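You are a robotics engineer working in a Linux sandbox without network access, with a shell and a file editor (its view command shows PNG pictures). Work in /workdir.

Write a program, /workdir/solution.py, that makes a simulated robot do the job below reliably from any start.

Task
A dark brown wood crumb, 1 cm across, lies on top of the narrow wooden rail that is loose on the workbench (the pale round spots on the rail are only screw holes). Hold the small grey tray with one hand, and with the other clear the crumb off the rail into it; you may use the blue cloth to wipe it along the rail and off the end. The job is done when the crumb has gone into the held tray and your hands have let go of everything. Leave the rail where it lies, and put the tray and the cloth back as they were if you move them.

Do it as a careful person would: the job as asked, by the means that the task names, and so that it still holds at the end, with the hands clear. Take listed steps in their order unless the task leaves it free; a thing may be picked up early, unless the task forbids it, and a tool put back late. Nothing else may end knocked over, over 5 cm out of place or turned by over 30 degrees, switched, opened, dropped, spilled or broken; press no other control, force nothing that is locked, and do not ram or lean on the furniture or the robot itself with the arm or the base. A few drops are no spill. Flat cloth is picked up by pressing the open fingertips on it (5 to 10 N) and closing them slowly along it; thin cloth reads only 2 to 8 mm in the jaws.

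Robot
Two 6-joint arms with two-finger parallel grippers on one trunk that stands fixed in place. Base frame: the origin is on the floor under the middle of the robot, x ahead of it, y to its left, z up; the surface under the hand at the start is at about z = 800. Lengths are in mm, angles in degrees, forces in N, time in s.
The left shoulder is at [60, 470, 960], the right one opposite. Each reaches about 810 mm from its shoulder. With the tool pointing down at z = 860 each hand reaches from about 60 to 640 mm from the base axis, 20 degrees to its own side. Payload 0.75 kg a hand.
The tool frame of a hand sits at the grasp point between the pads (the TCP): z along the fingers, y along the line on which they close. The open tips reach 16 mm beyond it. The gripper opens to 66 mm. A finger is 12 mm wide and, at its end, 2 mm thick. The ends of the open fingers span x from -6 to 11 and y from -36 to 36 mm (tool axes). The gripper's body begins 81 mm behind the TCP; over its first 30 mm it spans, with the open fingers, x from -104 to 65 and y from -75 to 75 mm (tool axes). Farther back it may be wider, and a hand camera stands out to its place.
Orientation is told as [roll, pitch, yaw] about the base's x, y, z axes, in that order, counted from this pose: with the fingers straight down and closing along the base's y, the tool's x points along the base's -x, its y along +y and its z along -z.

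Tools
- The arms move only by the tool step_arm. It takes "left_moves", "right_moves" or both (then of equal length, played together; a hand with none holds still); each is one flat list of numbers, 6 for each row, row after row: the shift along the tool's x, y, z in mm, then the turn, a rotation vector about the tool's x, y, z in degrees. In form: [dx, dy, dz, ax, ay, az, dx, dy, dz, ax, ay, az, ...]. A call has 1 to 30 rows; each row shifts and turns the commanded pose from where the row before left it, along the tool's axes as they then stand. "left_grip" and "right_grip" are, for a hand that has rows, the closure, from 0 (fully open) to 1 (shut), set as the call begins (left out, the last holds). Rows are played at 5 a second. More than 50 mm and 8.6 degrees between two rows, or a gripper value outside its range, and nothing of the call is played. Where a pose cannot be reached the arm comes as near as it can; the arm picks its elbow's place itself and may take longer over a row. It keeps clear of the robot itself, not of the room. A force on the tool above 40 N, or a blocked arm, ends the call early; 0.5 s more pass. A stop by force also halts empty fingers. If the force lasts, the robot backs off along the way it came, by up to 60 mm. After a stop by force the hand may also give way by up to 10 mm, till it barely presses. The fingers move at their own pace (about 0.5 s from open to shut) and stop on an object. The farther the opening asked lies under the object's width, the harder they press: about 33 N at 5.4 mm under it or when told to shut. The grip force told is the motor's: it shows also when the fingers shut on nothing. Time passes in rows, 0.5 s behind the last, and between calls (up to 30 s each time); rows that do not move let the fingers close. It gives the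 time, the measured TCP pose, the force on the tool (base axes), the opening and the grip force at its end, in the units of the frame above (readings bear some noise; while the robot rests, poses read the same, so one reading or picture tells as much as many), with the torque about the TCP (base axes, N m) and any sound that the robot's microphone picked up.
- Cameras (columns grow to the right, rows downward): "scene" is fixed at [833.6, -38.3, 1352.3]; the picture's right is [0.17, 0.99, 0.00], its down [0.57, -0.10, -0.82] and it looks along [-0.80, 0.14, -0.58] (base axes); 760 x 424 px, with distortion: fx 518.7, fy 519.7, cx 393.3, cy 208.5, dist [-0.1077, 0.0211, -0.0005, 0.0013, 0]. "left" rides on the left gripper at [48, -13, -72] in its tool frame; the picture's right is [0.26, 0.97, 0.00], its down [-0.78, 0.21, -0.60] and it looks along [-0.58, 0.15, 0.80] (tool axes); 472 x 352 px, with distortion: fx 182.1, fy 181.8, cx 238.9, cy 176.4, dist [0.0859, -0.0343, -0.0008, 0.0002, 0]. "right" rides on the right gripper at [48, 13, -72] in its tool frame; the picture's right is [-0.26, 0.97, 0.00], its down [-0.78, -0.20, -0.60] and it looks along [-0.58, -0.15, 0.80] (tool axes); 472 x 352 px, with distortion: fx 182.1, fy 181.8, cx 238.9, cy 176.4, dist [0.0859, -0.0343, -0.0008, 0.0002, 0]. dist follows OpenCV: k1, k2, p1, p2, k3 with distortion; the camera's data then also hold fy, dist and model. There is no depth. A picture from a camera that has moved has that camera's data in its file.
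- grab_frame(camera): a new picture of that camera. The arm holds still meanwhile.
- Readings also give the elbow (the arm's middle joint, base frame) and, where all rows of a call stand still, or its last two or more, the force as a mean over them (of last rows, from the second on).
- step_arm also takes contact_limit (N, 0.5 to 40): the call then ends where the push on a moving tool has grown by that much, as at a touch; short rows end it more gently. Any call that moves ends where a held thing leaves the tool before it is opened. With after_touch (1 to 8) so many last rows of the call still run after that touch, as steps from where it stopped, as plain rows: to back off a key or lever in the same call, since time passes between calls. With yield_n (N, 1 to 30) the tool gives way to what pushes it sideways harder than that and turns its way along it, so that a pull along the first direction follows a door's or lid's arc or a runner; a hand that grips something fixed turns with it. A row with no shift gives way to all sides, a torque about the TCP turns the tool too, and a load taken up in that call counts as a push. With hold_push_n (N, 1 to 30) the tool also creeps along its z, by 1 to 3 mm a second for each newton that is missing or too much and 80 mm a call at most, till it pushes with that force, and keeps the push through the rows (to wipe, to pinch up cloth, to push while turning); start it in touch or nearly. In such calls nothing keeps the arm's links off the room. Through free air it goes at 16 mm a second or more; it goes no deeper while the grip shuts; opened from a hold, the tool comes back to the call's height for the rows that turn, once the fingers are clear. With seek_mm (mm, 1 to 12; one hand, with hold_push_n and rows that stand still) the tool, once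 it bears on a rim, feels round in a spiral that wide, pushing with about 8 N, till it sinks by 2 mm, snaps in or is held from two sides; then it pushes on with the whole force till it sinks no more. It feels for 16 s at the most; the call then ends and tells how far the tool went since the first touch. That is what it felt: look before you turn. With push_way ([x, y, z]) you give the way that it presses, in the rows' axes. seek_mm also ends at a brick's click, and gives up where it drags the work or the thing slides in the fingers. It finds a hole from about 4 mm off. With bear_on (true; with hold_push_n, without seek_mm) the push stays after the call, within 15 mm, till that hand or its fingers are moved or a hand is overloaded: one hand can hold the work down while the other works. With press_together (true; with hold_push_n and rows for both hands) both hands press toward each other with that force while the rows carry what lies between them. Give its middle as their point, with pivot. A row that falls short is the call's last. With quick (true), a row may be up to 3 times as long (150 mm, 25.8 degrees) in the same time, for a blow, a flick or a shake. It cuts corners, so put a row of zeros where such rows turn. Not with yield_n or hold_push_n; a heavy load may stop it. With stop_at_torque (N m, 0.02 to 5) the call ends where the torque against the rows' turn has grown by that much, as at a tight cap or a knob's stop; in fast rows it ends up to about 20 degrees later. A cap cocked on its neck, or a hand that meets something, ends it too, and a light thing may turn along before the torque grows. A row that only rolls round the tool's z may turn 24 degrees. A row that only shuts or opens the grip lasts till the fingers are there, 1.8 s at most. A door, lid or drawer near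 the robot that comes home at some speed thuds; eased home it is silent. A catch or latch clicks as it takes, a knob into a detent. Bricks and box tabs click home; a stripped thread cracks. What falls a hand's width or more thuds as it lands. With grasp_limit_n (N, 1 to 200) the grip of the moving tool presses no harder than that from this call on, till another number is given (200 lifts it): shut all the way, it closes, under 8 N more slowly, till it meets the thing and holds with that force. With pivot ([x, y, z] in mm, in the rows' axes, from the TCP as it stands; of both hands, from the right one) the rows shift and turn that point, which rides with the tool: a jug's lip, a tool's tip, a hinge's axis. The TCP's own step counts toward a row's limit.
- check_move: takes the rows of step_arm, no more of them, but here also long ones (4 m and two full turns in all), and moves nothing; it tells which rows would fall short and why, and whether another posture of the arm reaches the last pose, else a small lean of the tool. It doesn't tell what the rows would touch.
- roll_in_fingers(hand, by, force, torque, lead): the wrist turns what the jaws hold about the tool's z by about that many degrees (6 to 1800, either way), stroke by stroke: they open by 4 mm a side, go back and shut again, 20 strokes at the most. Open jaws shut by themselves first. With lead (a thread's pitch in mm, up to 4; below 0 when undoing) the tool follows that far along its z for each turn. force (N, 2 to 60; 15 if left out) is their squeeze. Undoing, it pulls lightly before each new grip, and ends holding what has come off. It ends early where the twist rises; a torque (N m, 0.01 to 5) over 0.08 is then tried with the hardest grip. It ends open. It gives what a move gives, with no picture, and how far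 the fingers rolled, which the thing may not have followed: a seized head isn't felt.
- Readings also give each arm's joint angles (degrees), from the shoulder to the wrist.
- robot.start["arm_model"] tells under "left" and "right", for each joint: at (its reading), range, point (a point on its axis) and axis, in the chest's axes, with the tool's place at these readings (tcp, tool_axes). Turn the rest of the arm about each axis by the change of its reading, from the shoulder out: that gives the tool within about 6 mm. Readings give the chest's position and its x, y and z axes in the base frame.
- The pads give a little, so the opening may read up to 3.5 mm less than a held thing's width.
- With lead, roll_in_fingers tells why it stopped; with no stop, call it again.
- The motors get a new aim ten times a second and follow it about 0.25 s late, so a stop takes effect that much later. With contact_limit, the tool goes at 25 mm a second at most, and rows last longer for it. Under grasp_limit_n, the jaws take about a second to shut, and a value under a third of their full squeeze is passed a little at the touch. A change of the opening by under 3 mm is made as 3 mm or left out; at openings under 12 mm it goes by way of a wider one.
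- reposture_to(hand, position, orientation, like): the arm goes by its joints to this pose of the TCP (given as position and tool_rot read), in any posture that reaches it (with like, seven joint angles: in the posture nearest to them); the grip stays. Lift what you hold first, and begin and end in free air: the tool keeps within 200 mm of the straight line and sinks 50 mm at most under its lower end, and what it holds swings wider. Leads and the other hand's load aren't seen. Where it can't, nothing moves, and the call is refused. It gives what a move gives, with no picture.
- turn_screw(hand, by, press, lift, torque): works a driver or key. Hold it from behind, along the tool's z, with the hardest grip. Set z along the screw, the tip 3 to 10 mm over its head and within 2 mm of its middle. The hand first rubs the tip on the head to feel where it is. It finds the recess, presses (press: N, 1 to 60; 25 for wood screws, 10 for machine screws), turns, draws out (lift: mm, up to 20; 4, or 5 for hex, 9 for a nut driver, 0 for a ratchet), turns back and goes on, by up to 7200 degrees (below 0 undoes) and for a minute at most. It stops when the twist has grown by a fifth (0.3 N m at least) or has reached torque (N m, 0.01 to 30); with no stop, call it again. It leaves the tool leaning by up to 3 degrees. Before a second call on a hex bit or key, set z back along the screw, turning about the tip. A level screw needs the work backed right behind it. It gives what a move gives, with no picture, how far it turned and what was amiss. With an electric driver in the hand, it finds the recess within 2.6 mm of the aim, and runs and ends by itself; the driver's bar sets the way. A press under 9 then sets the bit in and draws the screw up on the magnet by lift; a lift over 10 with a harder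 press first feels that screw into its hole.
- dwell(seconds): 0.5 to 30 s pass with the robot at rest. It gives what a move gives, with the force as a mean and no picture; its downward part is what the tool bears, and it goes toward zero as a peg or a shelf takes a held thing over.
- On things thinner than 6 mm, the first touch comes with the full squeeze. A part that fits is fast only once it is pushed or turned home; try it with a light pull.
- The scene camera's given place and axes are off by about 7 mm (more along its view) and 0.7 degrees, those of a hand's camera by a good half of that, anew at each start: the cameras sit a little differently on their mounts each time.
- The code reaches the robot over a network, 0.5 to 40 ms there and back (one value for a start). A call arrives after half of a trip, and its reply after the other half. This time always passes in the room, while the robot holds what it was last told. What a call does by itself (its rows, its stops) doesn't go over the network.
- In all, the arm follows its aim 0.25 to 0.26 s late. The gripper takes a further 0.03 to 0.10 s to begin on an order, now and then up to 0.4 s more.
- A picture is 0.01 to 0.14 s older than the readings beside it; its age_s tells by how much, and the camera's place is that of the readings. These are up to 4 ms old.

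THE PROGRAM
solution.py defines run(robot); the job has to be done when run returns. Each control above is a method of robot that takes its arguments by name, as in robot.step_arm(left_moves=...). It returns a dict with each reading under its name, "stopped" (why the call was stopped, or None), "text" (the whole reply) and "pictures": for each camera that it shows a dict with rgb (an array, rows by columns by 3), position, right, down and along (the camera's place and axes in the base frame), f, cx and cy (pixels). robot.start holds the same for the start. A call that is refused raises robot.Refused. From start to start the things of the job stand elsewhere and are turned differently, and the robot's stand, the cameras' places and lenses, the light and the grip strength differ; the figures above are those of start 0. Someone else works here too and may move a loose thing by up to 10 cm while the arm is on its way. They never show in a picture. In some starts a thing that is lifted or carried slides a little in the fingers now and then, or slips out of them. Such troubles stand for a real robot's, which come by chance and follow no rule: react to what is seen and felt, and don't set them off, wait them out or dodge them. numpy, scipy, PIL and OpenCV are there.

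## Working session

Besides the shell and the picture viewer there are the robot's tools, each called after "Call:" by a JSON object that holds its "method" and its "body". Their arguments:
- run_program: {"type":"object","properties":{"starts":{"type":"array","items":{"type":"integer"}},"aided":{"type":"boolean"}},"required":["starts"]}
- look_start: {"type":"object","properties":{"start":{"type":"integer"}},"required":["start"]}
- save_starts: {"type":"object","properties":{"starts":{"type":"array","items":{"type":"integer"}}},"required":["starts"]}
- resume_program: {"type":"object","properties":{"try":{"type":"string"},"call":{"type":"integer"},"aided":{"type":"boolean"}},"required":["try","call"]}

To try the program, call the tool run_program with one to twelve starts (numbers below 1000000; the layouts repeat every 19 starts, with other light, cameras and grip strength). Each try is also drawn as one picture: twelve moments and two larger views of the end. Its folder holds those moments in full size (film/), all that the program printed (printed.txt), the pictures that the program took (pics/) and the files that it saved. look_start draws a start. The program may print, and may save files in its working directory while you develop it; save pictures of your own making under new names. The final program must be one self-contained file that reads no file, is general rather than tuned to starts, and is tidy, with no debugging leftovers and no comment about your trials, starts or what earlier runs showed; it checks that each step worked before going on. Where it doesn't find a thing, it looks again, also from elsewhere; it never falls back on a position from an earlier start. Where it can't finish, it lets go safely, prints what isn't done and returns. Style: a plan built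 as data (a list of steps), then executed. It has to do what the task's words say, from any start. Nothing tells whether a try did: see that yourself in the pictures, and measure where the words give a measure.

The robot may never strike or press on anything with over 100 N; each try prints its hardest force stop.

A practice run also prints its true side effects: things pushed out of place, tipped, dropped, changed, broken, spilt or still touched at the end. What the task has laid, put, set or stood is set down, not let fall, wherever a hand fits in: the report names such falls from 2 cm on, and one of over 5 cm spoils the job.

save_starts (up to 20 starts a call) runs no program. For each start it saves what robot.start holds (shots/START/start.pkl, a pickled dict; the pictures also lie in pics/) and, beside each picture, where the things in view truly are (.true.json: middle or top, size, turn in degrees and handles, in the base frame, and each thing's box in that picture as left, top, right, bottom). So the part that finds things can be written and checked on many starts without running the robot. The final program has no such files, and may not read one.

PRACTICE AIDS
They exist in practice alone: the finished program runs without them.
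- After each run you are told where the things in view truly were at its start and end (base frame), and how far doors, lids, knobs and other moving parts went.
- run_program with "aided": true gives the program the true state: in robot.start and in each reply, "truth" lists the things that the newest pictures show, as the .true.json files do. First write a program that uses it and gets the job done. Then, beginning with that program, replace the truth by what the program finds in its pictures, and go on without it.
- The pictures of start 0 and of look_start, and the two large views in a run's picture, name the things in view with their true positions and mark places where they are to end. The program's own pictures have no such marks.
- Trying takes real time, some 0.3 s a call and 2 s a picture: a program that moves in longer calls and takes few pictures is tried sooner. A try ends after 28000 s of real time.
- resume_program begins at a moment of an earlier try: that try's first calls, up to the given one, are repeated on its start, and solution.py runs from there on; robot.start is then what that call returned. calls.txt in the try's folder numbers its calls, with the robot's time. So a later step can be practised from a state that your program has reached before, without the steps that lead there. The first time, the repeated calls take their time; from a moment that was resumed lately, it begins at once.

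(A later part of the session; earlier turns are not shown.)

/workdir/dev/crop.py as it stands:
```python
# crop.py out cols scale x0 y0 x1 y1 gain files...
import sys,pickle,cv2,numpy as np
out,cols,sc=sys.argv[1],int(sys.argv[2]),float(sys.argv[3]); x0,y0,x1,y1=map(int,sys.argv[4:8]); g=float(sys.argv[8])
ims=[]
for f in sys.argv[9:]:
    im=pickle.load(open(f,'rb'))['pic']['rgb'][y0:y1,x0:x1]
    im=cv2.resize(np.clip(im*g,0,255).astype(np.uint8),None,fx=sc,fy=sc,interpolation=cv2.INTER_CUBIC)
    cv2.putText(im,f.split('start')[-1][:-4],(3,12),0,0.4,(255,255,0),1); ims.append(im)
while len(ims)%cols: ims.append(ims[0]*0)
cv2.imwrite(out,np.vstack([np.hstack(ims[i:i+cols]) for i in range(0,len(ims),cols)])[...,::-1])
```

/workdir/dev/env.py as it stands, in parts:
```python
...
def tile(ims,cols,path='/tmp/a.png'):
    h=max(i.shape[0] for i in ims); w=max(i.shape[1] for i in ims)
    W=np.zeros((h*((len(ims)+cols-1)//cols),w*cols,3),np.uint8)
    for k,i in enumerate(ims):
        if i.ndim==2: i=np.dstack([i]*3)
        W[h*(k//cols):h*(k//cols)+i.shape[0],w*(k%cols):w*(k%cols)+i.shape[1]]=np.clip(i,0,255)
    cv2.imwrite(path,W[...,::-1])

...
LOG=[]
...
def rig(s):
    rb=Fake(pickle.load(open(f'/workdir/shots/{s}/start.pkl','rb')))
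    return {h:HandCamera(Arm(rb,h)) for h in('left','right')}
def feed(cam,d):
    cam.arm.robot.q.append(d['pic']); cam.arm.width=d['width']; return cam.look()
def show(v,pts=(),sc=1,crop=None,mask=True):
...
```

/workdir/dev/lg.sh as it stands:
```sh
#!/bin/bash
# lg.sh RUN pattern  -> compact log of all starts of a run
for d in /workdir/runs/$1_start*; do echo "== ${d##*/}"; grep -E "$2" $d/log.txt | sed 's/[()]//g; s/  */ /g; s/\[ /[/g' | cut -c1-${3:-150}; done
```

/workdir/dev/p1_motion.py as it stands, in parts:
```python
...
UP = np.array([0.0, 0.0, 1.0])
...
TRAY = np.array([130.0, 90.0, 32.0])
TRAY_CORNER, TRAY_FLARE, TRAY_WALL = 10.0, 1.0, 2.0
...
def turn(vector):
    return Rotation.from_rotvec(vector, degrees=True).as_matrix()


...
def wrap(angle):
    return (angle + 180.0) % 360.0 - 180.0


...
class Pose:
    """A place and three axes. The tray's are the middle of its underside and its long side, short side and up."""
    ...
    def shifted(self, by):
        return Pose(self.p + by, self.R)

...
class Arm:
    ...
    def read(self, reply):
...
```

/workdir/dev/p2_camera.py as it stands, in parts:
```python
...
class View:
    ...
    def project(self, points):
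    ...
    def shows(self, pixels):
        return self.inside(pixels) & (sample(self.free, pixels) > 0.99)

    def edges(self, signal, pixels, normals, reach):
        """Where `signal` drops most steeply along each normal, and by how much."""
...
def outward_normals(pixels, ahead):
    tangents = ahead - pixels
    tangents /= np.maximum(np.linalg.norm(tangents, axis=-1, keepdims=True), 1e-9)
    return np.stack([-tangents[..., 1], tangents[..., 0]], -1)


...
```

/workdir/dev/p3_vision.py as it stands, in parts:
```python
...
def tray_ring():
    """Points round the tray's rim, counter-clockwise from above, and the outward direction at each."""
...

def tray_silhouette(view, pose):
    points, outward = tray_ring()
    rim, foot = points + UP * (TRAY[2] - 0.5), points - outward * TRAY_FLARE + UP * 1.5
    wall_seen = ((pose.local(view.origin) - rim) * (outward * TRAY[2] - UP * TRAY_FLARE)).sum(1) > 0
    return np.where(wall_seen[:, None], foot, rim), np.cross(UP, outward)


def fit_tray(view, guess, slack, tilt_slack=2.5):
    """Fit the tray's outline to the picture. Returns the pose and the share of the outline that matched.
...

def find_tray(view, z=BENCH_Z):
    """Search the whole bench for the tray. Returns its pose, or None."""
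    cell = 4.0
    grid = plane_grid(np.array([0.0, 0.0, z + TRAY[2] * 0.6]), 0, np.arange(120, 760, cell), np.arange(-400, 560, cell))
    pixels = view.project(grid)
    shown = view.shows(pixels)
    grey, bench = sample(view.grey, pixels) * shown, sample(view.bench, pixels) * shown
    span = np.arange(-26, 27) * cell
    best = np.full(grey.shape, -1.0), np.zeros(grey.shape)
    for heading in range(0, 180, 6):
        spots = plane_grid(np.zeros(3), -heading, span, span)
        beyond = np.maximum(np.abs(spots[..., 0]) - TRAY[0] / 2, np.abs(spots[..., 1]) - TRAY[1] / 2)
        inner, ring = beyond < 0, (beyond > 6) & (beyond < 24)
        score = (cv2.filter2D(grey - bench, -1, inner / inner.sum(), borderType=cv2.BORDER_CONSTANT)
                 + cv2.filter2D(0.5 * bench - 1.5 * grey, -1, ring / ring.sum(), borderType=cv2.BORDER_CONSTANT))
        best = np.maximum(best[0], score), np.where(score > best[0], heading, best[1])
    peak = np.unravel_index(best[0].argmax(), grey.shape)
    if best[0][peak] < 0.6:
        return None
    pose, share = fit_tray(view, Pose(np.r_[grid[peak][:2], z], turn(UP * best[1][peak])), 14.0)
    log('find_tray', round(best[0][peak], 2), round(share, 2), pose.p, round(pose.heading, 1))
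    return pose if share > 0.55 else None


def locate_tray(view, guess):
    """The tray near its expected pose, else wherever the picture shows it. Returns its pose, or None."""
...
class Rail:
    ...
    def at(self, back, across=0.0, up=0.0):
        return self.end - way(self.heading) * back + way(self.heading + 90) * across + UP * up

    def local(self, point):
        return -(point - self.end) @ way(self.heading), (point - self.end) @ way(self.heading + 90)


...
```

Call:
{"method": "run_program", "body": {"starts": [10,5,2,8,11,13], "aided": true}}

```text
start 10: the program ran to its end; ended at 138 s after 99 calls; force stops 0; side effects: none; picture: runs/011_start10/film.png
truly, at the start (base frame, mm): screw tray middle [504.0, 97.0, 816.0], turned 3.0 degrees; aft toe rail middle [470.0, -300.0, 819.0], turned 90.0 degrees; microfibre cloth middle [499.0, 401.0, 803.0], its own corners [[686.0, 256.0, 804.0], [643.0, 577.0, 803.0], [323.0, 540.0, 804.0], [365.0, 220.0, 803.0]], 100% lying open
truly, at the end (base frame, mm): screw tray middle [503.0, 97.0, 816.0], turned 3.0 degrees; aft toe rail middle [470.0, -300.0, 819.0], turned 90.0 degrees; spare pack release button middle [523.0, -390.0, 825.0], slid to -0.0 (shut 0.0, open 4.0); microfibre cloth middle [499.0, 401.0, 803.0], its own corners [[686.0, 256.0, 804.0], [643.0, 577.0, 803.0], [323.0, 540.0, 804.0], [365.0, 220.0, 803.0]], 100% lying open; toe rail screw middle [738.0, 62.0, 807.0], turned 90.0 degrees; battery pack middle [580.0, -390.0, 822.0], turned 180.0 degrees; flat pry bar middle [675.0, -131.0, 812.0], turned 90.0 degrees; toe rail screw middle [738.0, 293.0, 807.0], turned 90.0 degrees; long screwdriver middle [795.0, 19.0, 813.0], turned -92.0 degrees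; forward toe rail middle [738.0, -352.0, 819.0], turned 90.0 degrees; sanding block middle [805.0, 310.0, 815.0], turned 92.0 degrees
truly, parts that move: spare pack release button slides from 0 (shut) to 4 (open) mm: -0 at the start, -0 to -0 on the way, -0 at the end
Setback (take hold of the tray): the tray is not where it was seen
Setback (take hold of the tray): the tray is not where it was seen
Setback (take hold of the tray): the tray is not where it was seen
Setback (take hold of the tray): the tray is not where it was seen
Setback (take hold of the tray): the tray is not where it was seen
Setback (take hold of the tray): the tray is not where it was seen
Setback (take hold of the tray): the tray is not where it was seen
Setback (take hold of the tray): the tray is not where it was seen
Not done: find the tray; take hold of the tray; bring the tray to the rail; line the tray up with the rail's end; find the crumb; pinch the crumb; set the crumb down in the tray; put the tray back; clear the hands

start 5: the program ran to its end; ended at 213 s after 155 calls; force stops 0; side effects: none; picture: runs/011_start5/film.png
truly, at the start (base frame, mm): screw tray middle [312.0, 17.0, 816.0], turned 24.0 degrees; bung chip middle [420.0, -30.0, 840.0], turned 90.0 degrees; aft toe rail middle [420.0, -300.0, 819.0], turned 90.0 degrees; microfibre cloth middle [449.0, 401.0, 803.0], its own corners [[636.0, 256.0, 804.0], [593.0, 577.0, 803.0], [273.0, 540.0, 804.0], [315.0, 220.0, 803.0]], 100% lying open; flat pry bar middle [625.0, -131.0, 812.0], turned 90.0 degrees; battery pack middle [530.0, -390.0, 822.0], turned 180.0 degrees; toe rail screw middle [688.0, 293.0, 807.0], turned 90.0 degrees; long screwdriver middle [745.0, 19.0, 813.0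], turned -92.0 degrees
truly, at the end (base frame, mm): screw tray middle [307.0, 17.0, 816.0], turned -157.0 degrees; bung chip middle [287.0, -177.0, 802.0], turned 108.0 degrees; aft toe rail middle [420.0, -300.0, 819.0], turned 90.0 degrees; flat pry bar middle [625.0, -131.0, 812.0], turned 90.0 degrees; spare pack release button middle [473.0, -390.0, 825.0], slid to -0.0 (shut 0.0, open 4.0); battery pack middle [530.0, -390.0, 822.0], turned 180.0 degrees; forward toe rail middle [688.0, -352.0, 819.0], turned 90.0 degrees; toe rail screw middle [688.0, 62.0, 807.0], turned 90.0 degrees; battery charger middle [560.0, -535.0, 824.0], turned 90.0 degrees; rubber mallet middle [795.0, -390.0, 825.0], turned 93.0 degrees
truly, parts that move: spare pack release button slides from 0 (shut) to 4 (open) mm: -0 at the start, -0 to -0 on the way, -0 at the end
Setback (take hold of the tray): the tray has moved
Setback (take hold of the tray): the tray has moved
Setback (take hold of the tray): the tray has moved
Setback (pinch the crumb): the right hand was stopped on its way
Setback: the crumb is not in the fingers
Setback (pinch the crumb): the crumb has moved
Setback (pinch the crumb): the crumb has moved
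Setback (pinch the crumb): the crumb is not in the fingers
Setback (put the tray back): the tray does not stand as it stood
Setback (take hold of the tray): the tray is not where it was seen
Done: the crumb is in the tray, and the tray is back in its place.

start 2: the program ran to its end; ended at 95 s after 73 calls; force stops 0; side effects: none; picture: runs/011_start2/film.png
truly, at the start (base frame, mm): screw tray middle [526.0, 69.0, 816.0], turned -142.0 degrees; aft toe rail middle [420.0, -350.0, 819.0], turned 90.0 degrees; microfibre cloth middle [449.0, 351.0, 803.0], its own corners [[636.0, 206.0, 804.0], [593.0, 527.0, 803.0], [273.0, 490.0, 804.0], [315.0, 170.0, 803.0]], 100% lying open
truly, at the end (base frame, mm): screw tray middle [526.0, 67.0, 816.0], turned -143.0 degrees; bung chip middle [507.0, 32.0, 806.0], turned 87.0 degrees; aft toe rail middle [420.0, -350.0, 819.0], turned 90.0 degrees; toe rail screw middle [688.0, 12.0, 807.0], turned 90.0 degrees; toe rail screw middle [688.0, 243.0, 807.0], turned 90.0 degrees; long screwdriver middle [745.0, -31.0, 813.0], turned -92.0 degrees; spare pack release button middle [473.0, -440.0, 825.0], slid to -0.0 (shut 0.0, open 4.0); flat pry bar middle [625.0, -181.0, 812.0], turned 90.0 degrees; sanding block middle [755.0, 260.0, 815.0], turned 92.0 degrees; battery pack middle [530.0, -440.0, 822.0], turned 180.0 degrees; microfibre cloth middle [449.0, 351.0, 803.0], its own corners [[636.0, 206.0, 804.0], [593.0, 527.0, 803.0], [273.0, 490.0, 804.0], [315.0, 170.0, 803.0]], 100% lying open; forward toe rail middle [688.0, -402.0, 819.0], turned 90.0 degrees; toe rail screw middle [688.0, 473.0, 807.0], turned 90.0 degrees; sponge middle [760.0, 450.0, 816.0]; battery charger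 middle [560.0, -585.0, 824.0], turned 90.0 degrees
truly, parts that move: spare pack release button slides from 0 (shut) to 4 (open) mm: -0 at the start, -0 to -0 on the way, -0 at the end
Done: the crumb is in the tray, and the tray is back in its place.

start 8: the program ran to its end; ended at 110 s after 98 calls; force stops 0; side effects: none; picture: runs/011_start8/film.png
truly, at the start (base frame, mm): screw tray middle [430.0, 104.0, 816.0], turned -93.0 degrees; bung chip middle [420.0, -30.0, 840.0], turned 90.0 degrees; aft toe rail middle [420.0, -300.0, 819.0], turned 90.0 degrees; microfibre cloth middle [449.0, 401.0, 803.0], its own corners [[636.0, 256.0, 804.0], [593.0, 577.0, 803.0], [273.0, 540.0, 804.0], [315.0, 220.0, 803.0]], 100% lying open; flat pry bar middle [625.0, -131.0, 812.0], turned 90.0 degrees
truly, at the end (base frame, mm): screw tray middle [434.0, 104.0, 816.0], turned -94.0 degrees; bung chip middle [455.0, 76.0, 807.0], turned 11.0 degrees; aft toe rail middle [414.0, -341.0, 819.0], turned 92.0 degrees; spare pack release button middle [473.0, -390.0, 825.0], slid to -0.0 (shut 0.0, open 4.0); flat pry bar middle [625.0, -131.0, 812.0], turned 90.0 degrees; battery pack middle [530.0, -390.0, 822.0], turned 180.0 degrees; microfibre cloth middle [449.0, 401.0, 803.0], its own corners [[636.0, 256.0, 804.0], [593.0, 577.0, 803.0], [273.0, 540.0, 804.0], [315.0, 220.0, 803.0]], 100% lying open; toe rail screw middle [688.0, 62.0, 807.0], turned 90.0 degrees; forward toe rail middle [688.0, -352.0, 819.0], turned 90.0 degrees; toe rail screw middle [688.0, 293.0, 807.0], turned 90.0 degrees; battery charger middle [560.0, -535.0, 824.0], turned 90.0 degrees; sanding block middle [755.0, 310.0, 815.0], turned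 92.0 degrees
truly, parts that move: spare pack release button slides from 0 (shut) to 4 (open) mm: -0 at the start, -0 to -0 on the way, -0 at the end
Setback (take hold of the tray): the tray has moved
Setback (pinch the crumb): the crumb is not in the fingers
Done: the crumb is in the tray, and the tray is back in its place.

start 11: the program ran to its end; ended at 240 s after 199 calls; force stops 0; side effects: none; picture: runs/011_start11/film.png
truly, at the start (base frame, mm): screw tray middle [309.0, 93.0, 816.0], turned -43.0 degrees; bung chip middle [420.0, -30.0, 840.0], turned 90.0 degrees; aft toe rail middle [420.0, -300.0, 819.0], turned 90.0 degrees; flat pry bar middle [625.0, -131.0, 812.0], turned 90.0 degrees; microfibre cloth middle [449.0, 401.0, 803.0], its own corners [[636.0, 256.0, 804.0], [593.0, 577.0, 803.0], [273.0, 540.0, 804.0], [315.0, 220.0, 803.0]], 100% lying open; spare pack release button middle [473.0, -390.0, 825.0], slid to -0.0 (shut 0.0, open 4.0); battery pack middle [530.0, -390.0, 822.0], turned 180.0 degrees; toe rail screw middle [688.0, 62.0, 807.0], turned 90.0 degrees
truly, at the end (base frame, mm): screw tray middle [311.0, 91.0, 816.0], turned -42.0 degrees; bung chip middle [489.0, -2.0, 802.0], turned 12.0 degrees; aft toe rail middle [419.0, -300.0, 819.0], turned 90.0 degrees; flat pry bar middle [625.0, -131.0, 812.0], turned 90.0 degrees; spare pack release button middle [473.0, -390.0, 825.0], slid to -0.0 (shut 0.0, open 4.0); battery pack middle [530.0, -390.0, 822.0], turned 180.0 degrees; forward toe rail middle [688.0, -352.0, 819.0], turned 90.0 degrees; microfibre cloth middle [449.0, 401.0, 803.0], its own corners [[636.0, 256.0, 804.0], [593.0, 577.0, 803.0], [273.0, 540.0, 804.0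], [315.0, 220.0, 803.0]], 100% lying open
truly, parts that move: spare pack release button slides from 0 (shut) to 4 (open) mm: -0 at the start, -0 to -0 on the way, -0 at the end
Setback (take hold of the tray): the tray is not in the hand
Setback (take hold of the tray): the tray is not in the hand
Setback (set the crumb down in the tray): the right hand was stopped on its way
Setback: the crumb is not in the fingers
Setback (pinch the crumb): the crumb is not in the fingers
Setback (pinch the crumb): the crumb is not in the fingers
Setback (pinch the crumb): the crumb is not where it was seen
Setback (pinch the crumb): the crumb is not where it was seen
Setback (pinch the crumb): the crumb is not where it was seen
Setback (pinch the crumb): the crumb is not in the fingers
Setback (pinch the crumb): the crumb is not where it was seen
Not done: find the crumb; pinch the crumb; set the crumb down in the tray; put the tray back; clear the hands

start 13: the program ran to its end; ended at 160 s after 114 calls; force stops 0; side effects: none; picture: runs/011_start13/film.png
truly, at the start (base frame, mm): screw tray middle [565.0, 155.0, 816.0], turned -156.0 degrees; bung chip middle [470.0, -30.0, 840.0], turned 90.0 degrees; aft toe rail middle [470.0, -300.0, 819.0], turned 90.0 degrees; microfibre cloth middle [499.0, 401.0, 803.0], its own corners [[686.0, 256.0, 804.0], [643.0, 577.0, 803.0], [323.0, 540.0, 804.0], [365.0, 220.0, 803.0]], 100% lying open; flat pry bar middle [675.0, -131.0, 812.0], turned 90.0 degrees; spare pack release button middle [523.0, -390.0, 825.0], slid to -0.0 (shut 0.0, open 4.0)
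truly, at the end (base frame, mm): screw tray middle [433.0, 116.0, 816.0], turned -152.0 degrees; aft toe rail middle [470.0, -300.0, 819.0], turned 90.0 degrees; microfibre cloth middle [499.0, 401.0, 803.0], its own corners [[686.0, 256.0, 804.0], [643.0, 577.0, 803.0], [323.0, 540.0, 804.0], [365.0, 220.0, 803.0]], 100% lying open; spare pack release button middle [523.0, -390.0, 825.0], slid to -0.0 (shut 0.0, open 4.0); battery pack middle [580.0, -390.0, 822.0], turned 180.0 degrees; flat pry bar middle [675.0, -131.0, 812.0], turned 90.0 degrees; toe rail screw middle [738.0, 62.0, 807.0], turned 90.0 degrees; long screwdriver middle [795.0, 19.0, 813.0], turned -92.0 degrees; forward toe rail middle [738.0, -352.0, 819.0], turned 90.0 degrees
truly, parts that move: spare pack release button slides from 0 (shut) to 4 (open) mm: -0 at the start, -0 to -0 on the way, -0 at the end
Setback (bring the tray to the rail): the tray is not in the hand
Setback (take hold of the tray): the tray is not where it was seen
Setback (take hold of the tray): the tray is not where it was seen
Setback (take hold of the tray): the tray is not where it was seen
Setback (take hold of the tray): the tray is not where it was seen
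Setback (take hold of the tray): the tray is not in the hand
Setback (take hold of the tray): the tray is not where it was seen
Setback (take hold of the tray): the tray is not in the hand
Not done: find the tray; take hold of the tray; bring the tray to the rail; line the tray up with the rail's end; find the crumb; pinch the crumb; set the crumb down in the tray; put the tray back; clear the hands
```

```bash
cd /workdir; f(){ grep -v '^move' runs/011_start$1/log.txt | sed 's/[()]//g; s/  */ /g; s/\[ /[/g'| cut -c1-130 | sed -n "$2"; }; f 10 4,20p; echo ==13; f 13 6,42p; echo ==11;  f 11 6,26p; echo == 5; f 5 5,30p
```

```text
STEP find the tray
LOOK 2 left tray [504, 97, 816] 3 0
find_tray 1.15 0.99 [502.3 103.5 792.2] 8.6
left rail True [468.9 36.6 838. ] 89.4
STEP take hold of the tray
grip choice [-63.5 10. 10. ] -82 merit 28.2
LOOK 3 left tray [504, 97, 816] 3 0
locate_tray 0.79 [502.7 101.6 794.3] 3.7 tilt [10.2 -12.4]
grip left 34.0 -> 34.0
LOOK 4 left tray [504, 97, 816] 3 0
locate_tray 0.64 [502.9 101.4 795.1] 3.3 tilt [4.6 -12.2]
find_tray 0.64 0.62 [505.1 100.3 797.5] 5.3
LOOK 5 left tray [504, 97, 816] 3 0
locate_tray 0.98 [502.8 98.4 797.9] 4.6 tilt [-0.2 0. ]
LOOK 6 left tray [504, 97, 816] 3 0
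locate_tray 0.43 [502.6 97.1 799.7] 4.3 tilt [0. -0.2]
SETBACK the tray is not where it was seen
==13
find_tray 1.28 1.0 [558.1 145.3 802.9] 20.3
left rail True [451. 18.3 838. ] 87.0
STEP take hold of the tray
grip choice [63.5 10. 10. ] -71 merit 27.9
LOOK 3 left tray [565, 155, 816] -156 0 chip [470, -30, 840] 90 0
locate_tray 0.0 [558.1 145.3 802.9] 20.3 tilt [-1. -3.9]
find_tray 1.18 1.0 [563.6 165. 798.6] 20.0
grip left 34.0 -> 34.0
LOOK 4 left tray [565, 155, 816] -156 0 chip [470, -30, 840] 90 0
locate_tray 0.97 [561. 161.8 796.7] 19.9 tilt [-0.1 -1.7]
LOOK 5 left tray [565, 155, 816] -156 0 chip [470, -30, 840] 90 0
locate_tray 0.97 [561.1 161.1 796.2] 19.9 tilt [-0.2 -1.6]
LOOK 6 left tray [565, 155, 816] -156 0 chip [470, -30, 840] 90 0
locate_tray 0.83 [557.6 162.1 806. ] 18.4 tilt [7. -16.6]
grip left 0.0 -> 2.0
LOOK 7 left tray [565, 157, 832] -156 0 chip [470, -30, 840] 90 0
in hand 0.69 width 2.0 slid [3. 7.9 0.5] [10.5 0.6 -1.1]
STEP bring the tray to the rail
LOOK 8 left tray [439, 115, 847] -153 5 chip [470, -30, 840] 90 0
in hand 0.55 width 2.0 slid [-4.7 -18.5 -18.2] [-1.9 -1.2 1.2]
grip left 34.0 -> 33.8
SETBACK the tray is not in the hand
STEP find the tray
LOOK 9 left tray [437, 115, 816] -151 0 chip [470, -30, 840] 90 0
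find_tray 1.32 1.0 [427.6 117.4 802. ] 24.0
left rail True [452.5 18.7 838. ] 87.0
STEP take hold of the tray
grip choice [26. 43.5 10. ] -155 merit 30.4
LOOK 10 left tray [437, 115, 816] -151 0 chip [470, -30, 840] 90 0
locate_tray 1.0 [431.3 119.2 803.9] 24.4 tilt [1. -0.1]
LOOK 11 left tray [437, 115, 816] -151 0 chip [470, -30, 840] 90 0
locate_tray 1.0 [431.3 118.5 803. ] 23.9 tilt [1.5 1.6]
LOOK 12 left tray [437, 115, 816] -151 0 chip [470, -30, 840] 90 0
locate_tray 1.0 [431.5 118.4 802.6] 24.0 tilt [1.4 1.5]
LOOK 13 left tray [437, 115, 816] -151 0 chip [470, -30, 840] 90 0
locate_tray 0.64 [431.7 118.6 802.9] 24.1 tilt [1.6 1.9]
SETBACK the tray is not where it was seen
==11
find_tray 1.19 0.95 [303.2 102.1 795.9] 138.0
left rail True [417. 39.2 838. ] 92.5
STEP take hold of the tray
grip choice [63.5 -10. 10. ] -131 merit 27.4
LOOK 3 left tray [309, 93, 816] -43 0 chip [420, -30, 840] 90 0
locate_tray 1.0 [309.3 99. 796.8] 137.9 tilt [0.4 -2.7]
grip left 34.0 -> 34.0
LOOK 4 left tray [309, 93, 816] -43 0 chip [420, -30, 840] 90 0
locate_tray 1.0 [307.4 96.3 794.6] 137.5 tilt [-0.1 -2.2]
LOOK 5 left tray [309, 93, 816] -43 0 chip [420, -30, 840] 90 0
locate_tray 1.0 [307.2 96. 795.6] 137.5 tilt [-0.1 -2.3]
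LOOK 6 left tray [309, 93, 816] -43 0 chip [420, -30, 840] 90 0
locate_tray 0.64 [305.8 94.2 795.1] 137.3 tilt [0.2 -2. ]
find_tray 0.66 0.64 [306. 93.9 795.7] 137.6
grip left 0.0 -> 2.0
LOOK 7 left tray [307, 94, 833] -43 0 chip [420, -30, 840] 90 0
in hand 0.52 width 2.0 slid [-0.4 -1.9 0.3] [0.7 0.1 0.2]
grip left 34.0 -> 34.0
SETBACK the tray is not in the hand
STEP find the tray
LOOK 8 left tray [307, 94, 816] -43 0 chip [420, -30, 840] 90 0
== 5
LOOK 2 left tray [312, 17, 816] 24 0
find_tray 1.11 0.85 [296.9 9.3 755.4] 12.0
left rail True [413.1 40.7 838. ] 91.3
STEP take hold of the tray
grip choice [26. 43.5 10. ] -164 merit 21.1
LOOK 3 left tray [312, 17, 816] 24 0
locate_tray 0.65 [303.5 10.2 774.4] 19.4 tilt [-1. -1.5]
find_tray 0.84 0.69 [261.6 4.3 730.1] 109.7
SETBACK the tray has moved
STEP take hold of the tray
grip choice [-63.5 10. 10. ] -160 merit 11.0
LOOK 4 left tray [312, 17, 816] 24 0
locate_tray 0.0 [261.6 4.3 730.1] -70.3 tilt [-1.8 -0.6]
find_tray 0.63 0.81 [288.4 -14.4 739.7] 108.7
grip left 34.0 -> 34.0
LOOK 5 left tray [317, 10, 816] 23 0
locate_tray 0.0 [288.4 -14.4 739.7] -71.3 tilt [-3.3 -1. ]
find_tray 0.79 0.86 [276.1 -8.3 776.6] 93.1
SETBACK the tray has moved
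STEP take hold of the tray
grip choice [-26. -43.5 10. ] -71 merit 20.1
LOOK 6 left tray [318, 9, 816] 23 0
locate_tray 0.0 [276.1 -8.3 776.6] -86.9 tilt [34.4 -22. ]
find_tray 0.85 0.95 [314.3 11.7 779.7] 19.3
SETBACK the tray has moved
STEP take hold of the tray
```

```bash
cd /workdir; cat > /tmp/v.py <<'E'
exec(open('/workdir/dev/env.py').read())
ims=[];sg=[]
for s,k in ((10,3),(10,6),(13,6),(13,8),(11,6),(5,2),(5,3),(5,4)):
    cam=rig(s)['left']; d=pickle.load(open(f'/workdir/runs/011_start{s}/v{k:03d}_left.pkl','rb')); v=feed(cam,d)
    gain=np.exp(v.bench_tone[0])
    signal = cv2.GaussianBlur(v.rgb[..., 2] - gain * v.rgb[..., 0], (0, 0), 0.8) / np.exp(v.bench_tone[2])
    signal = np.where(v.blue > 1.0, 0.0, np.clip(signal, 0.0, 0.4))
    im=show(v); cv2.putText(im,f'{s}/{k} {v.bench_tone.round(2).tolist()}',(3,12),0,0.4,(255,255,0),1)
    ims.append(cv2.resize(im,None,fx=.9,fy=.9,interpolation=3)); sg.append(cv2.resize(signal*600,None,fx=.9,fy=.9,interpolation=3))
tile(ims[:4]+sg[:4]+ims[4:]+sg[4:],4)
E
python3 /tmp/v.py
```

```text
(no output)
```

View /tmp/a.png

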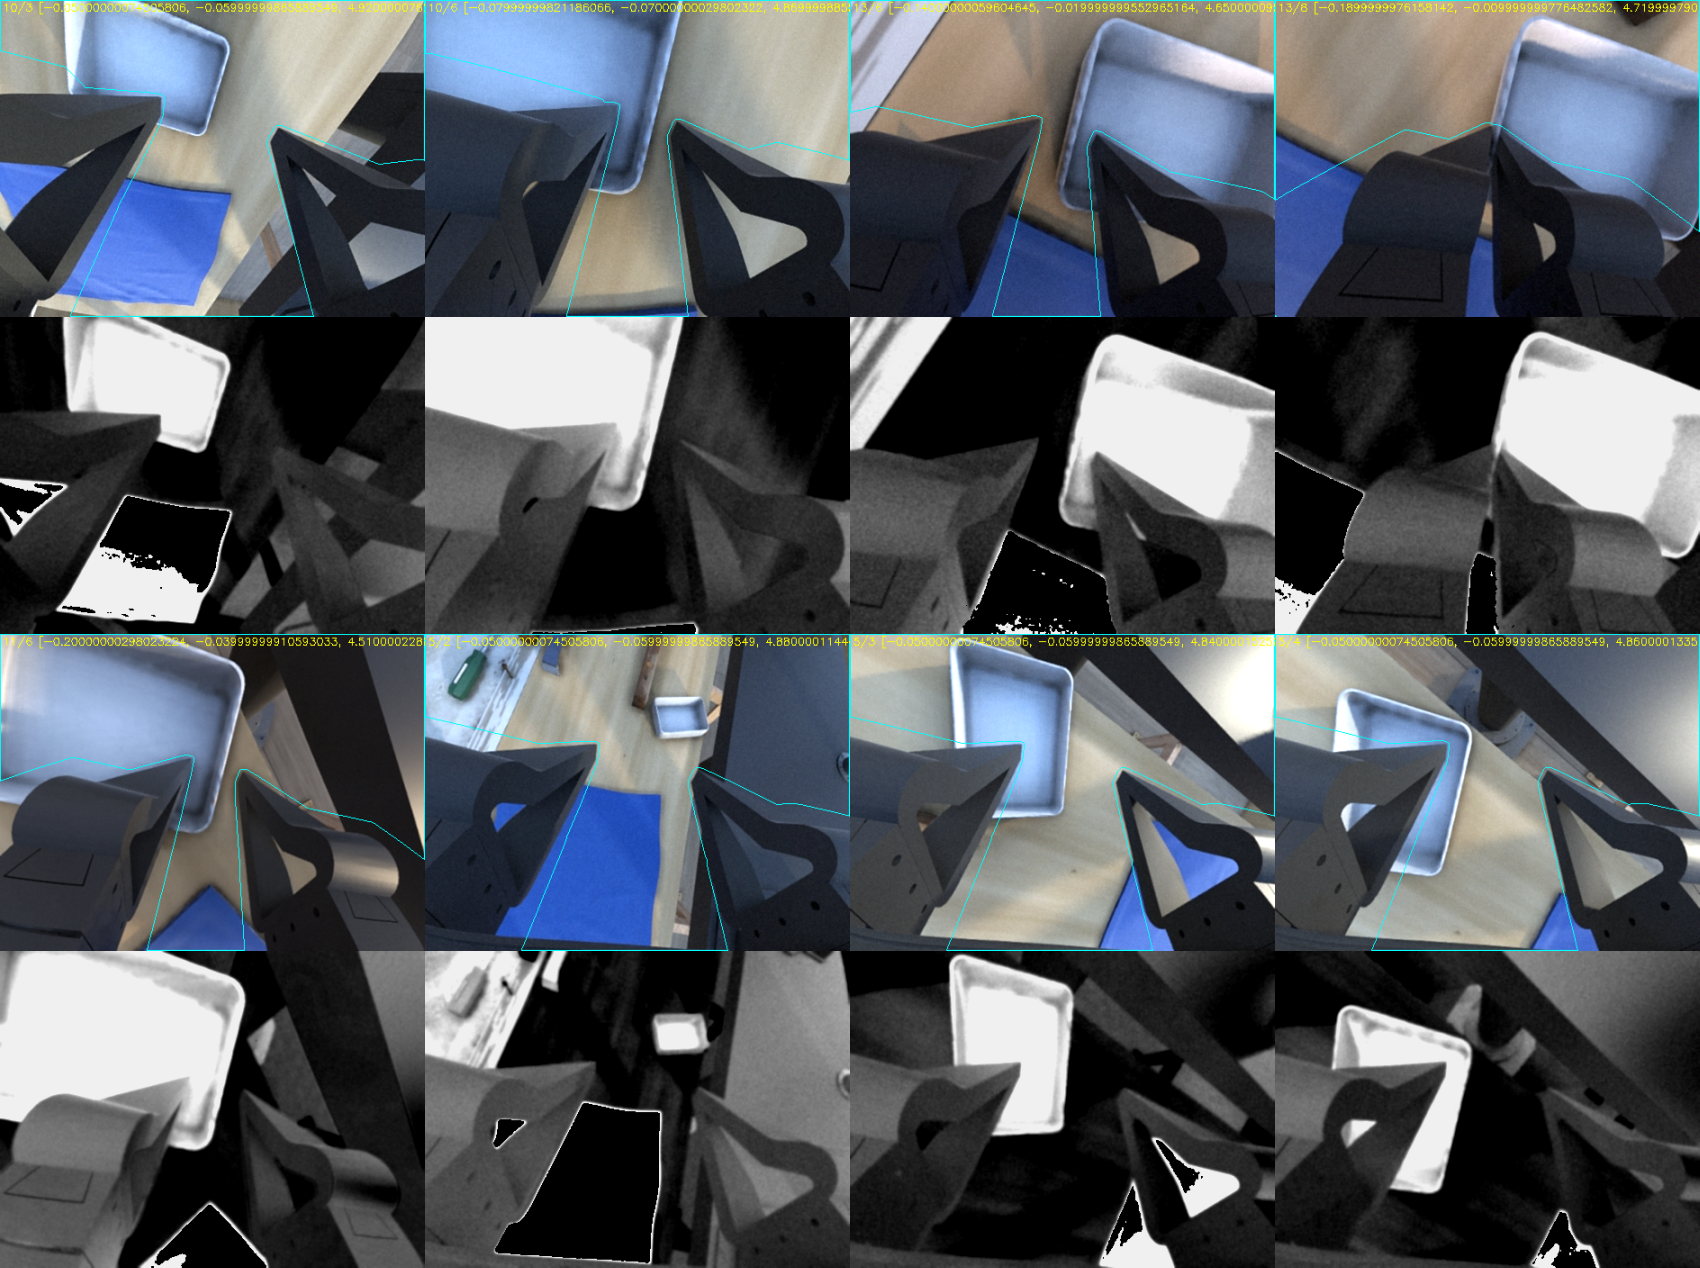

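```bash
cd /workdir; python3 - <<'E'
s=open('dev/p3_vision.py').read()
a=s.index("def tray_silhouette("); b=s.index("def find_tray(")
s=s[:a]+'''def fit_tray(view, guess, slack, doubt=(4.0, 1.5)):
    """Fit the tray's outline to the picture. Returns the pose and the share of the outline in view that matched.

    The guess may be off by `slack` mm sideways. Height and tilt are fitted too, since a hand's readings
    are off by some degrees; `doubt` tells how much (mm, degrees) they are expected to differ."""
    blue, red = view.rgb[..., 2], view.rgb[..., 0]
    signal = cv2.GaussianBlur(blue - np.exp(view.bench_tone[0]) * red, (0, 0), 0.8) / np.exp(view.bench_tone[2])
    signal = np.clip(np.maximum(signal, (blue - 215.0) / 80.0), 0.0, 0.3) * (view.blue < 1.0)
    ring, outward = tray_ring()
    rim, foot = ring + UP * (TRAY[2] - 0.5), ring - outward * TRAY_FLARE + UP * 1.5
    wall_seen = ((guess.local(view.origin) - rim) * (outward * TRAY[2] - UP * TRAY_FLARE)).sum(1) > 0
    outline = np.where(wall_seen[:, None], foot, rim)
    stiffness = np.diag(np.array([slack, slack, doubt[0], doubt[1], doubt[1], slack]) ** -2.0)
    first_reach = max(slack * view.K[0, 0] / np.linalg.norm(guess.p - view.origin), 4.0)

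    def moved(x):
        return Pose(guess.p + x[:3], turn(x[3:]) @ guess.R)

    x = np.zeros(6)
    for reach in np.geomspace(first_reach, 3.0, 4):
        pose = moved(x)
        pixels = view.project(pose.at(outline))
        normals = outward_normals(pixels, view.project(pose.at(outline + 0.1 * np.cross(UP, outward))))
        found, strength = view.edges(signal, pixels, normals, reach)
        shown = view.shows(pixels + 2 * normals) & view.shows(pixels - 2 * normals)
        use = shown & view.shows(found) & (strength > 0.04)
        if use.sum() < 15:
            return guess, 0.0

        def misses(x):
            """Where a wall's outside shows but lies in the shade, the edge that is found is the rim's."""
            off = ((view.project(moved(x).at([outline[use], rim[use]])) - found[use]) * normals[use]).sum(-1)
            return np.where(np.abs(off[0]) < np.abs(off[1]) + 1.0, off[0], off[1])

        for scale in (reach, reach / 2, reach / 3):
            miss = misses(x)
            J = np.column_stack([np.clip((misses(x + step) - miss) / 0.01, -20, 20) for step in 0.01 * np.eye(6)])
            weighted = J.T / (1 + (miss / scale) ** 2) ** 2 / (0.6 * reach) ** 2
            x = x - np.linalg.solve(weighted @ J + stiffness, weighted @ miss + stiffness @ x)
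    return moved(x), (np.abs(misses(x)) < 1.5).sum() / max(shown.sum(), 24)


'''+s[b:]
s=s.replace("turn(UP * best[1][peak])), 14.0)","turn(UP * best[1][peak])), 14.0, (6.0, 2.5))")
open('dev/p3_vision.py','w').write(s)
E
cat > dev/replay_tray.py <<'E'
exec(open('/workdir/dev/env.py').read())
import re
ims=[]
for run in sys.argv[1:]:
    s=int(run.split('start')[1]); cam=rig(s)['left']; pose=None; out=[]
    for f in sorted(glob.glob(f'/workdir/runs/{run}/v*_left.pkl'))[:6]:
        d=pickle.load(open(f,'rb')); v=feed(cam,d)
        t=[t for t in d['truth'] if t['name']=='screw tray'][0]
        LOG.clear()
        if pose is not None and d['width']<5: pose=pose.shifted(UP*18)
        new=find_tray(v) if pose is None or v.hand.p[2]>1000 else locate_tray(v,pose)
        sh=[l[1] if l[0]=='locate_tray' else 'F%.2f'%l[2] for l in LOG]
        if new is None: out.append(f'  {f[-12:-9]} None {sh}'); continue
        pose=new
        out.append(f"  {f[-12:-9]} {(pose.p+UP*16-t['centre']).round(0)} {wrap(2*(pose.heading-t['yaw']))/2:.1f} tilt {np.degrees(pose.R[:2,2]).round(1)} {[x if isinstance(x,str) else float(x) for x in sh]}")
    print(run); print('\n'.join(out))
E
python3 dev/replay_tray.py 011_start{10,13,11,5,2,8} | sed 's/\[ */[/g; s/  */ /g'
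```

```text
011_start10
 002 [-4. 13. -4.] 3.2 tilt [1.1 -2.1] ['F1.00']
 003 [3. 1. 1.] 2.1 tilt [-1.4 -0.1] [0.47, 'F1.00']
 004 [1. 3. -1.] 2.2 tilt [-1.8 -0.1] [1.0]
 005 [-1. 1. -2.] 1.7 tilt [-0.6 -0.3] [1.0]
 006 [-2. 1. -2.] 1.3 tilt [-0.6 -0.3] [0.75]
 007 [-5. 14. -4.] 2.2 tilt [1.5 -0.5] ['F1.00']
011_start13
 002 [-8. -9. 5.] -5.3 tilt [-0.3 -0.2] ['F1.00']
 003 [-0. 9. -0.] -4.0 tilt [-1.4 -1.6] [0.0, 'F1.00']
 004 [-4. 7. -2.] -4.2 tilt [-0.7 -1.6] [1.0]
 005 [-4. 6. -3.] -4.2 tilt [-0.5 -1.6] [1.0]
 006 [-6. 4. -3.] -4.6 tilt [-0. 0.] [0.66, 'F0.86']
 007 [-6. 5. -2.] -5.0 tilt [0. -0.] [0.84]
011_start11
 002 [-6. 8. -5.] 1.6 tilt [0.1 -2.4] ['F0.96']
 003 [0. 6. -2.] 0.9 tilt [0.3 -2.9] [1.0]
 004 [-2. 4. -4.] 0.5 tilt [0.4 -2.6] [1.0]
 005 [-2. 3. -4.] 0.5 tilt [0.1 -2.5] [1.0]
 006 [-3. 1. -5.] 0.3 tilt [-0.1 -2.4] [1.0]
 007 [-3. 1. -4.] 0.3 tilt [-0.1 -2.4] [0.92]
011_start5
 002 [-6. 19. -15.] -5.0 tilt [-2.2 -3.4] ['F0.96']
 003 [0. 3. -2.] -4.4 tilt [0. -0.3] [0.0, 'F1.00']
 004 [-3. -1. -0.] -5.6 tilt [-0.3 -0.7] [1.0]
 005 None [0.0]
 006 [5. -5. -1.] -3.5 tilt [-1. 0.2] [0.0, 'F1.00']
 007 [1. 4. -3.] -4.4 tilt [-1.3 -0.4] [0.28, 'F1.00']
011_start2
 002 [5. -13. 10.] 4.6 tilt [-1.3 3. ] ['F0.80']
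 003 [-0. -5. 11.] 3.0 tilt [-0.9 3.4] [1.0]
 004 [2. -1. 7.] 3.4 tilt [0.5 4. ] [1.0]
 005 [4. -1. 8.] 3.4 tilt [1.2 4.1] [1.0]
 006 [6. 1. 7.] 3.5 tilt [1.8 3.9] [1.0]
 007 [5. 2. 8.] 4.6 tilt [1.5 3.8] [1.0]
011_start8
 002 None ['F0.46']
 003 [-11. -5. 6.] 5.7 tilt [0.6 1.1] ['F1.00']
 004 [6. 4. 3.] 7.4 tilt [-0.2 2.7] [0.0, 'F1.00']
 005 [-0. 0. 8.] 6.5 tilt [0.6 3. ] [0.97]
 006 [6. 4. 5.] 7.2 tilt [1. 3.6] [0.96]
 007 [8. 5. 7.] 7.0 tilt [1.4 4.1] [0.98]
```

```bash
cd /workdir; ls dev runs; cat dev/build.sh build.sh 2>/dev/null; wc -l dev/*.py
```

```text
dev:
camoff.pkl
crop.py
env.py
geo.py
kin.py
lg.sh
lib0.py
mont.py
mp.py
p0_debug.py
p1_motion.py
p2_camera.py
p3_vision.py
p4_job.py
replay_tray.py
t_hyst.py
t_pinch.py
t_pinch2.py

runs:
002_start0
003_start0
003_start3
003_start9
004_start3
004_start4
004_start6
004_start9
005_start3
005_start4
006_start3
006_start4
006_start6
007_start3
007_start4
007_start6
008_start3
008_start7
009_start3
010_start0
010_start10
011_start10
011_start11
011_start13
011_start2
011_start5
011_start8
#!/bin/bash
cd /workdir
if [ "$1" = final ]; then cat dev/p[1-4]*.py | grep -vE '^\s*(log|keep)\(' > solution.py
else cat dev/p[0-4]*.py > solution.py; fi
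python3 -m py_compile solution.py && rm -rf __pycache__ && wc -l solution.py
   10 dev/crop.py
   40 dev/env.py
   21 dev/geo.py
   31 dev/kin.py
   55 dev/lib0.py
   11 dev/mont.py
   11 dev/mp.py
   11 dev/p0_debug.py
  226 dev/p1_motion.py
  152 dev/p2_camera.py
  216 dev/p3_vision.py
  431 dev/p4_job.py
   16 dev/replay_tray.py
   19 dev/t_hyst.py
   41 dev/t_pinch.py
   61 dev/t_pinch2.py
 1352 total
```

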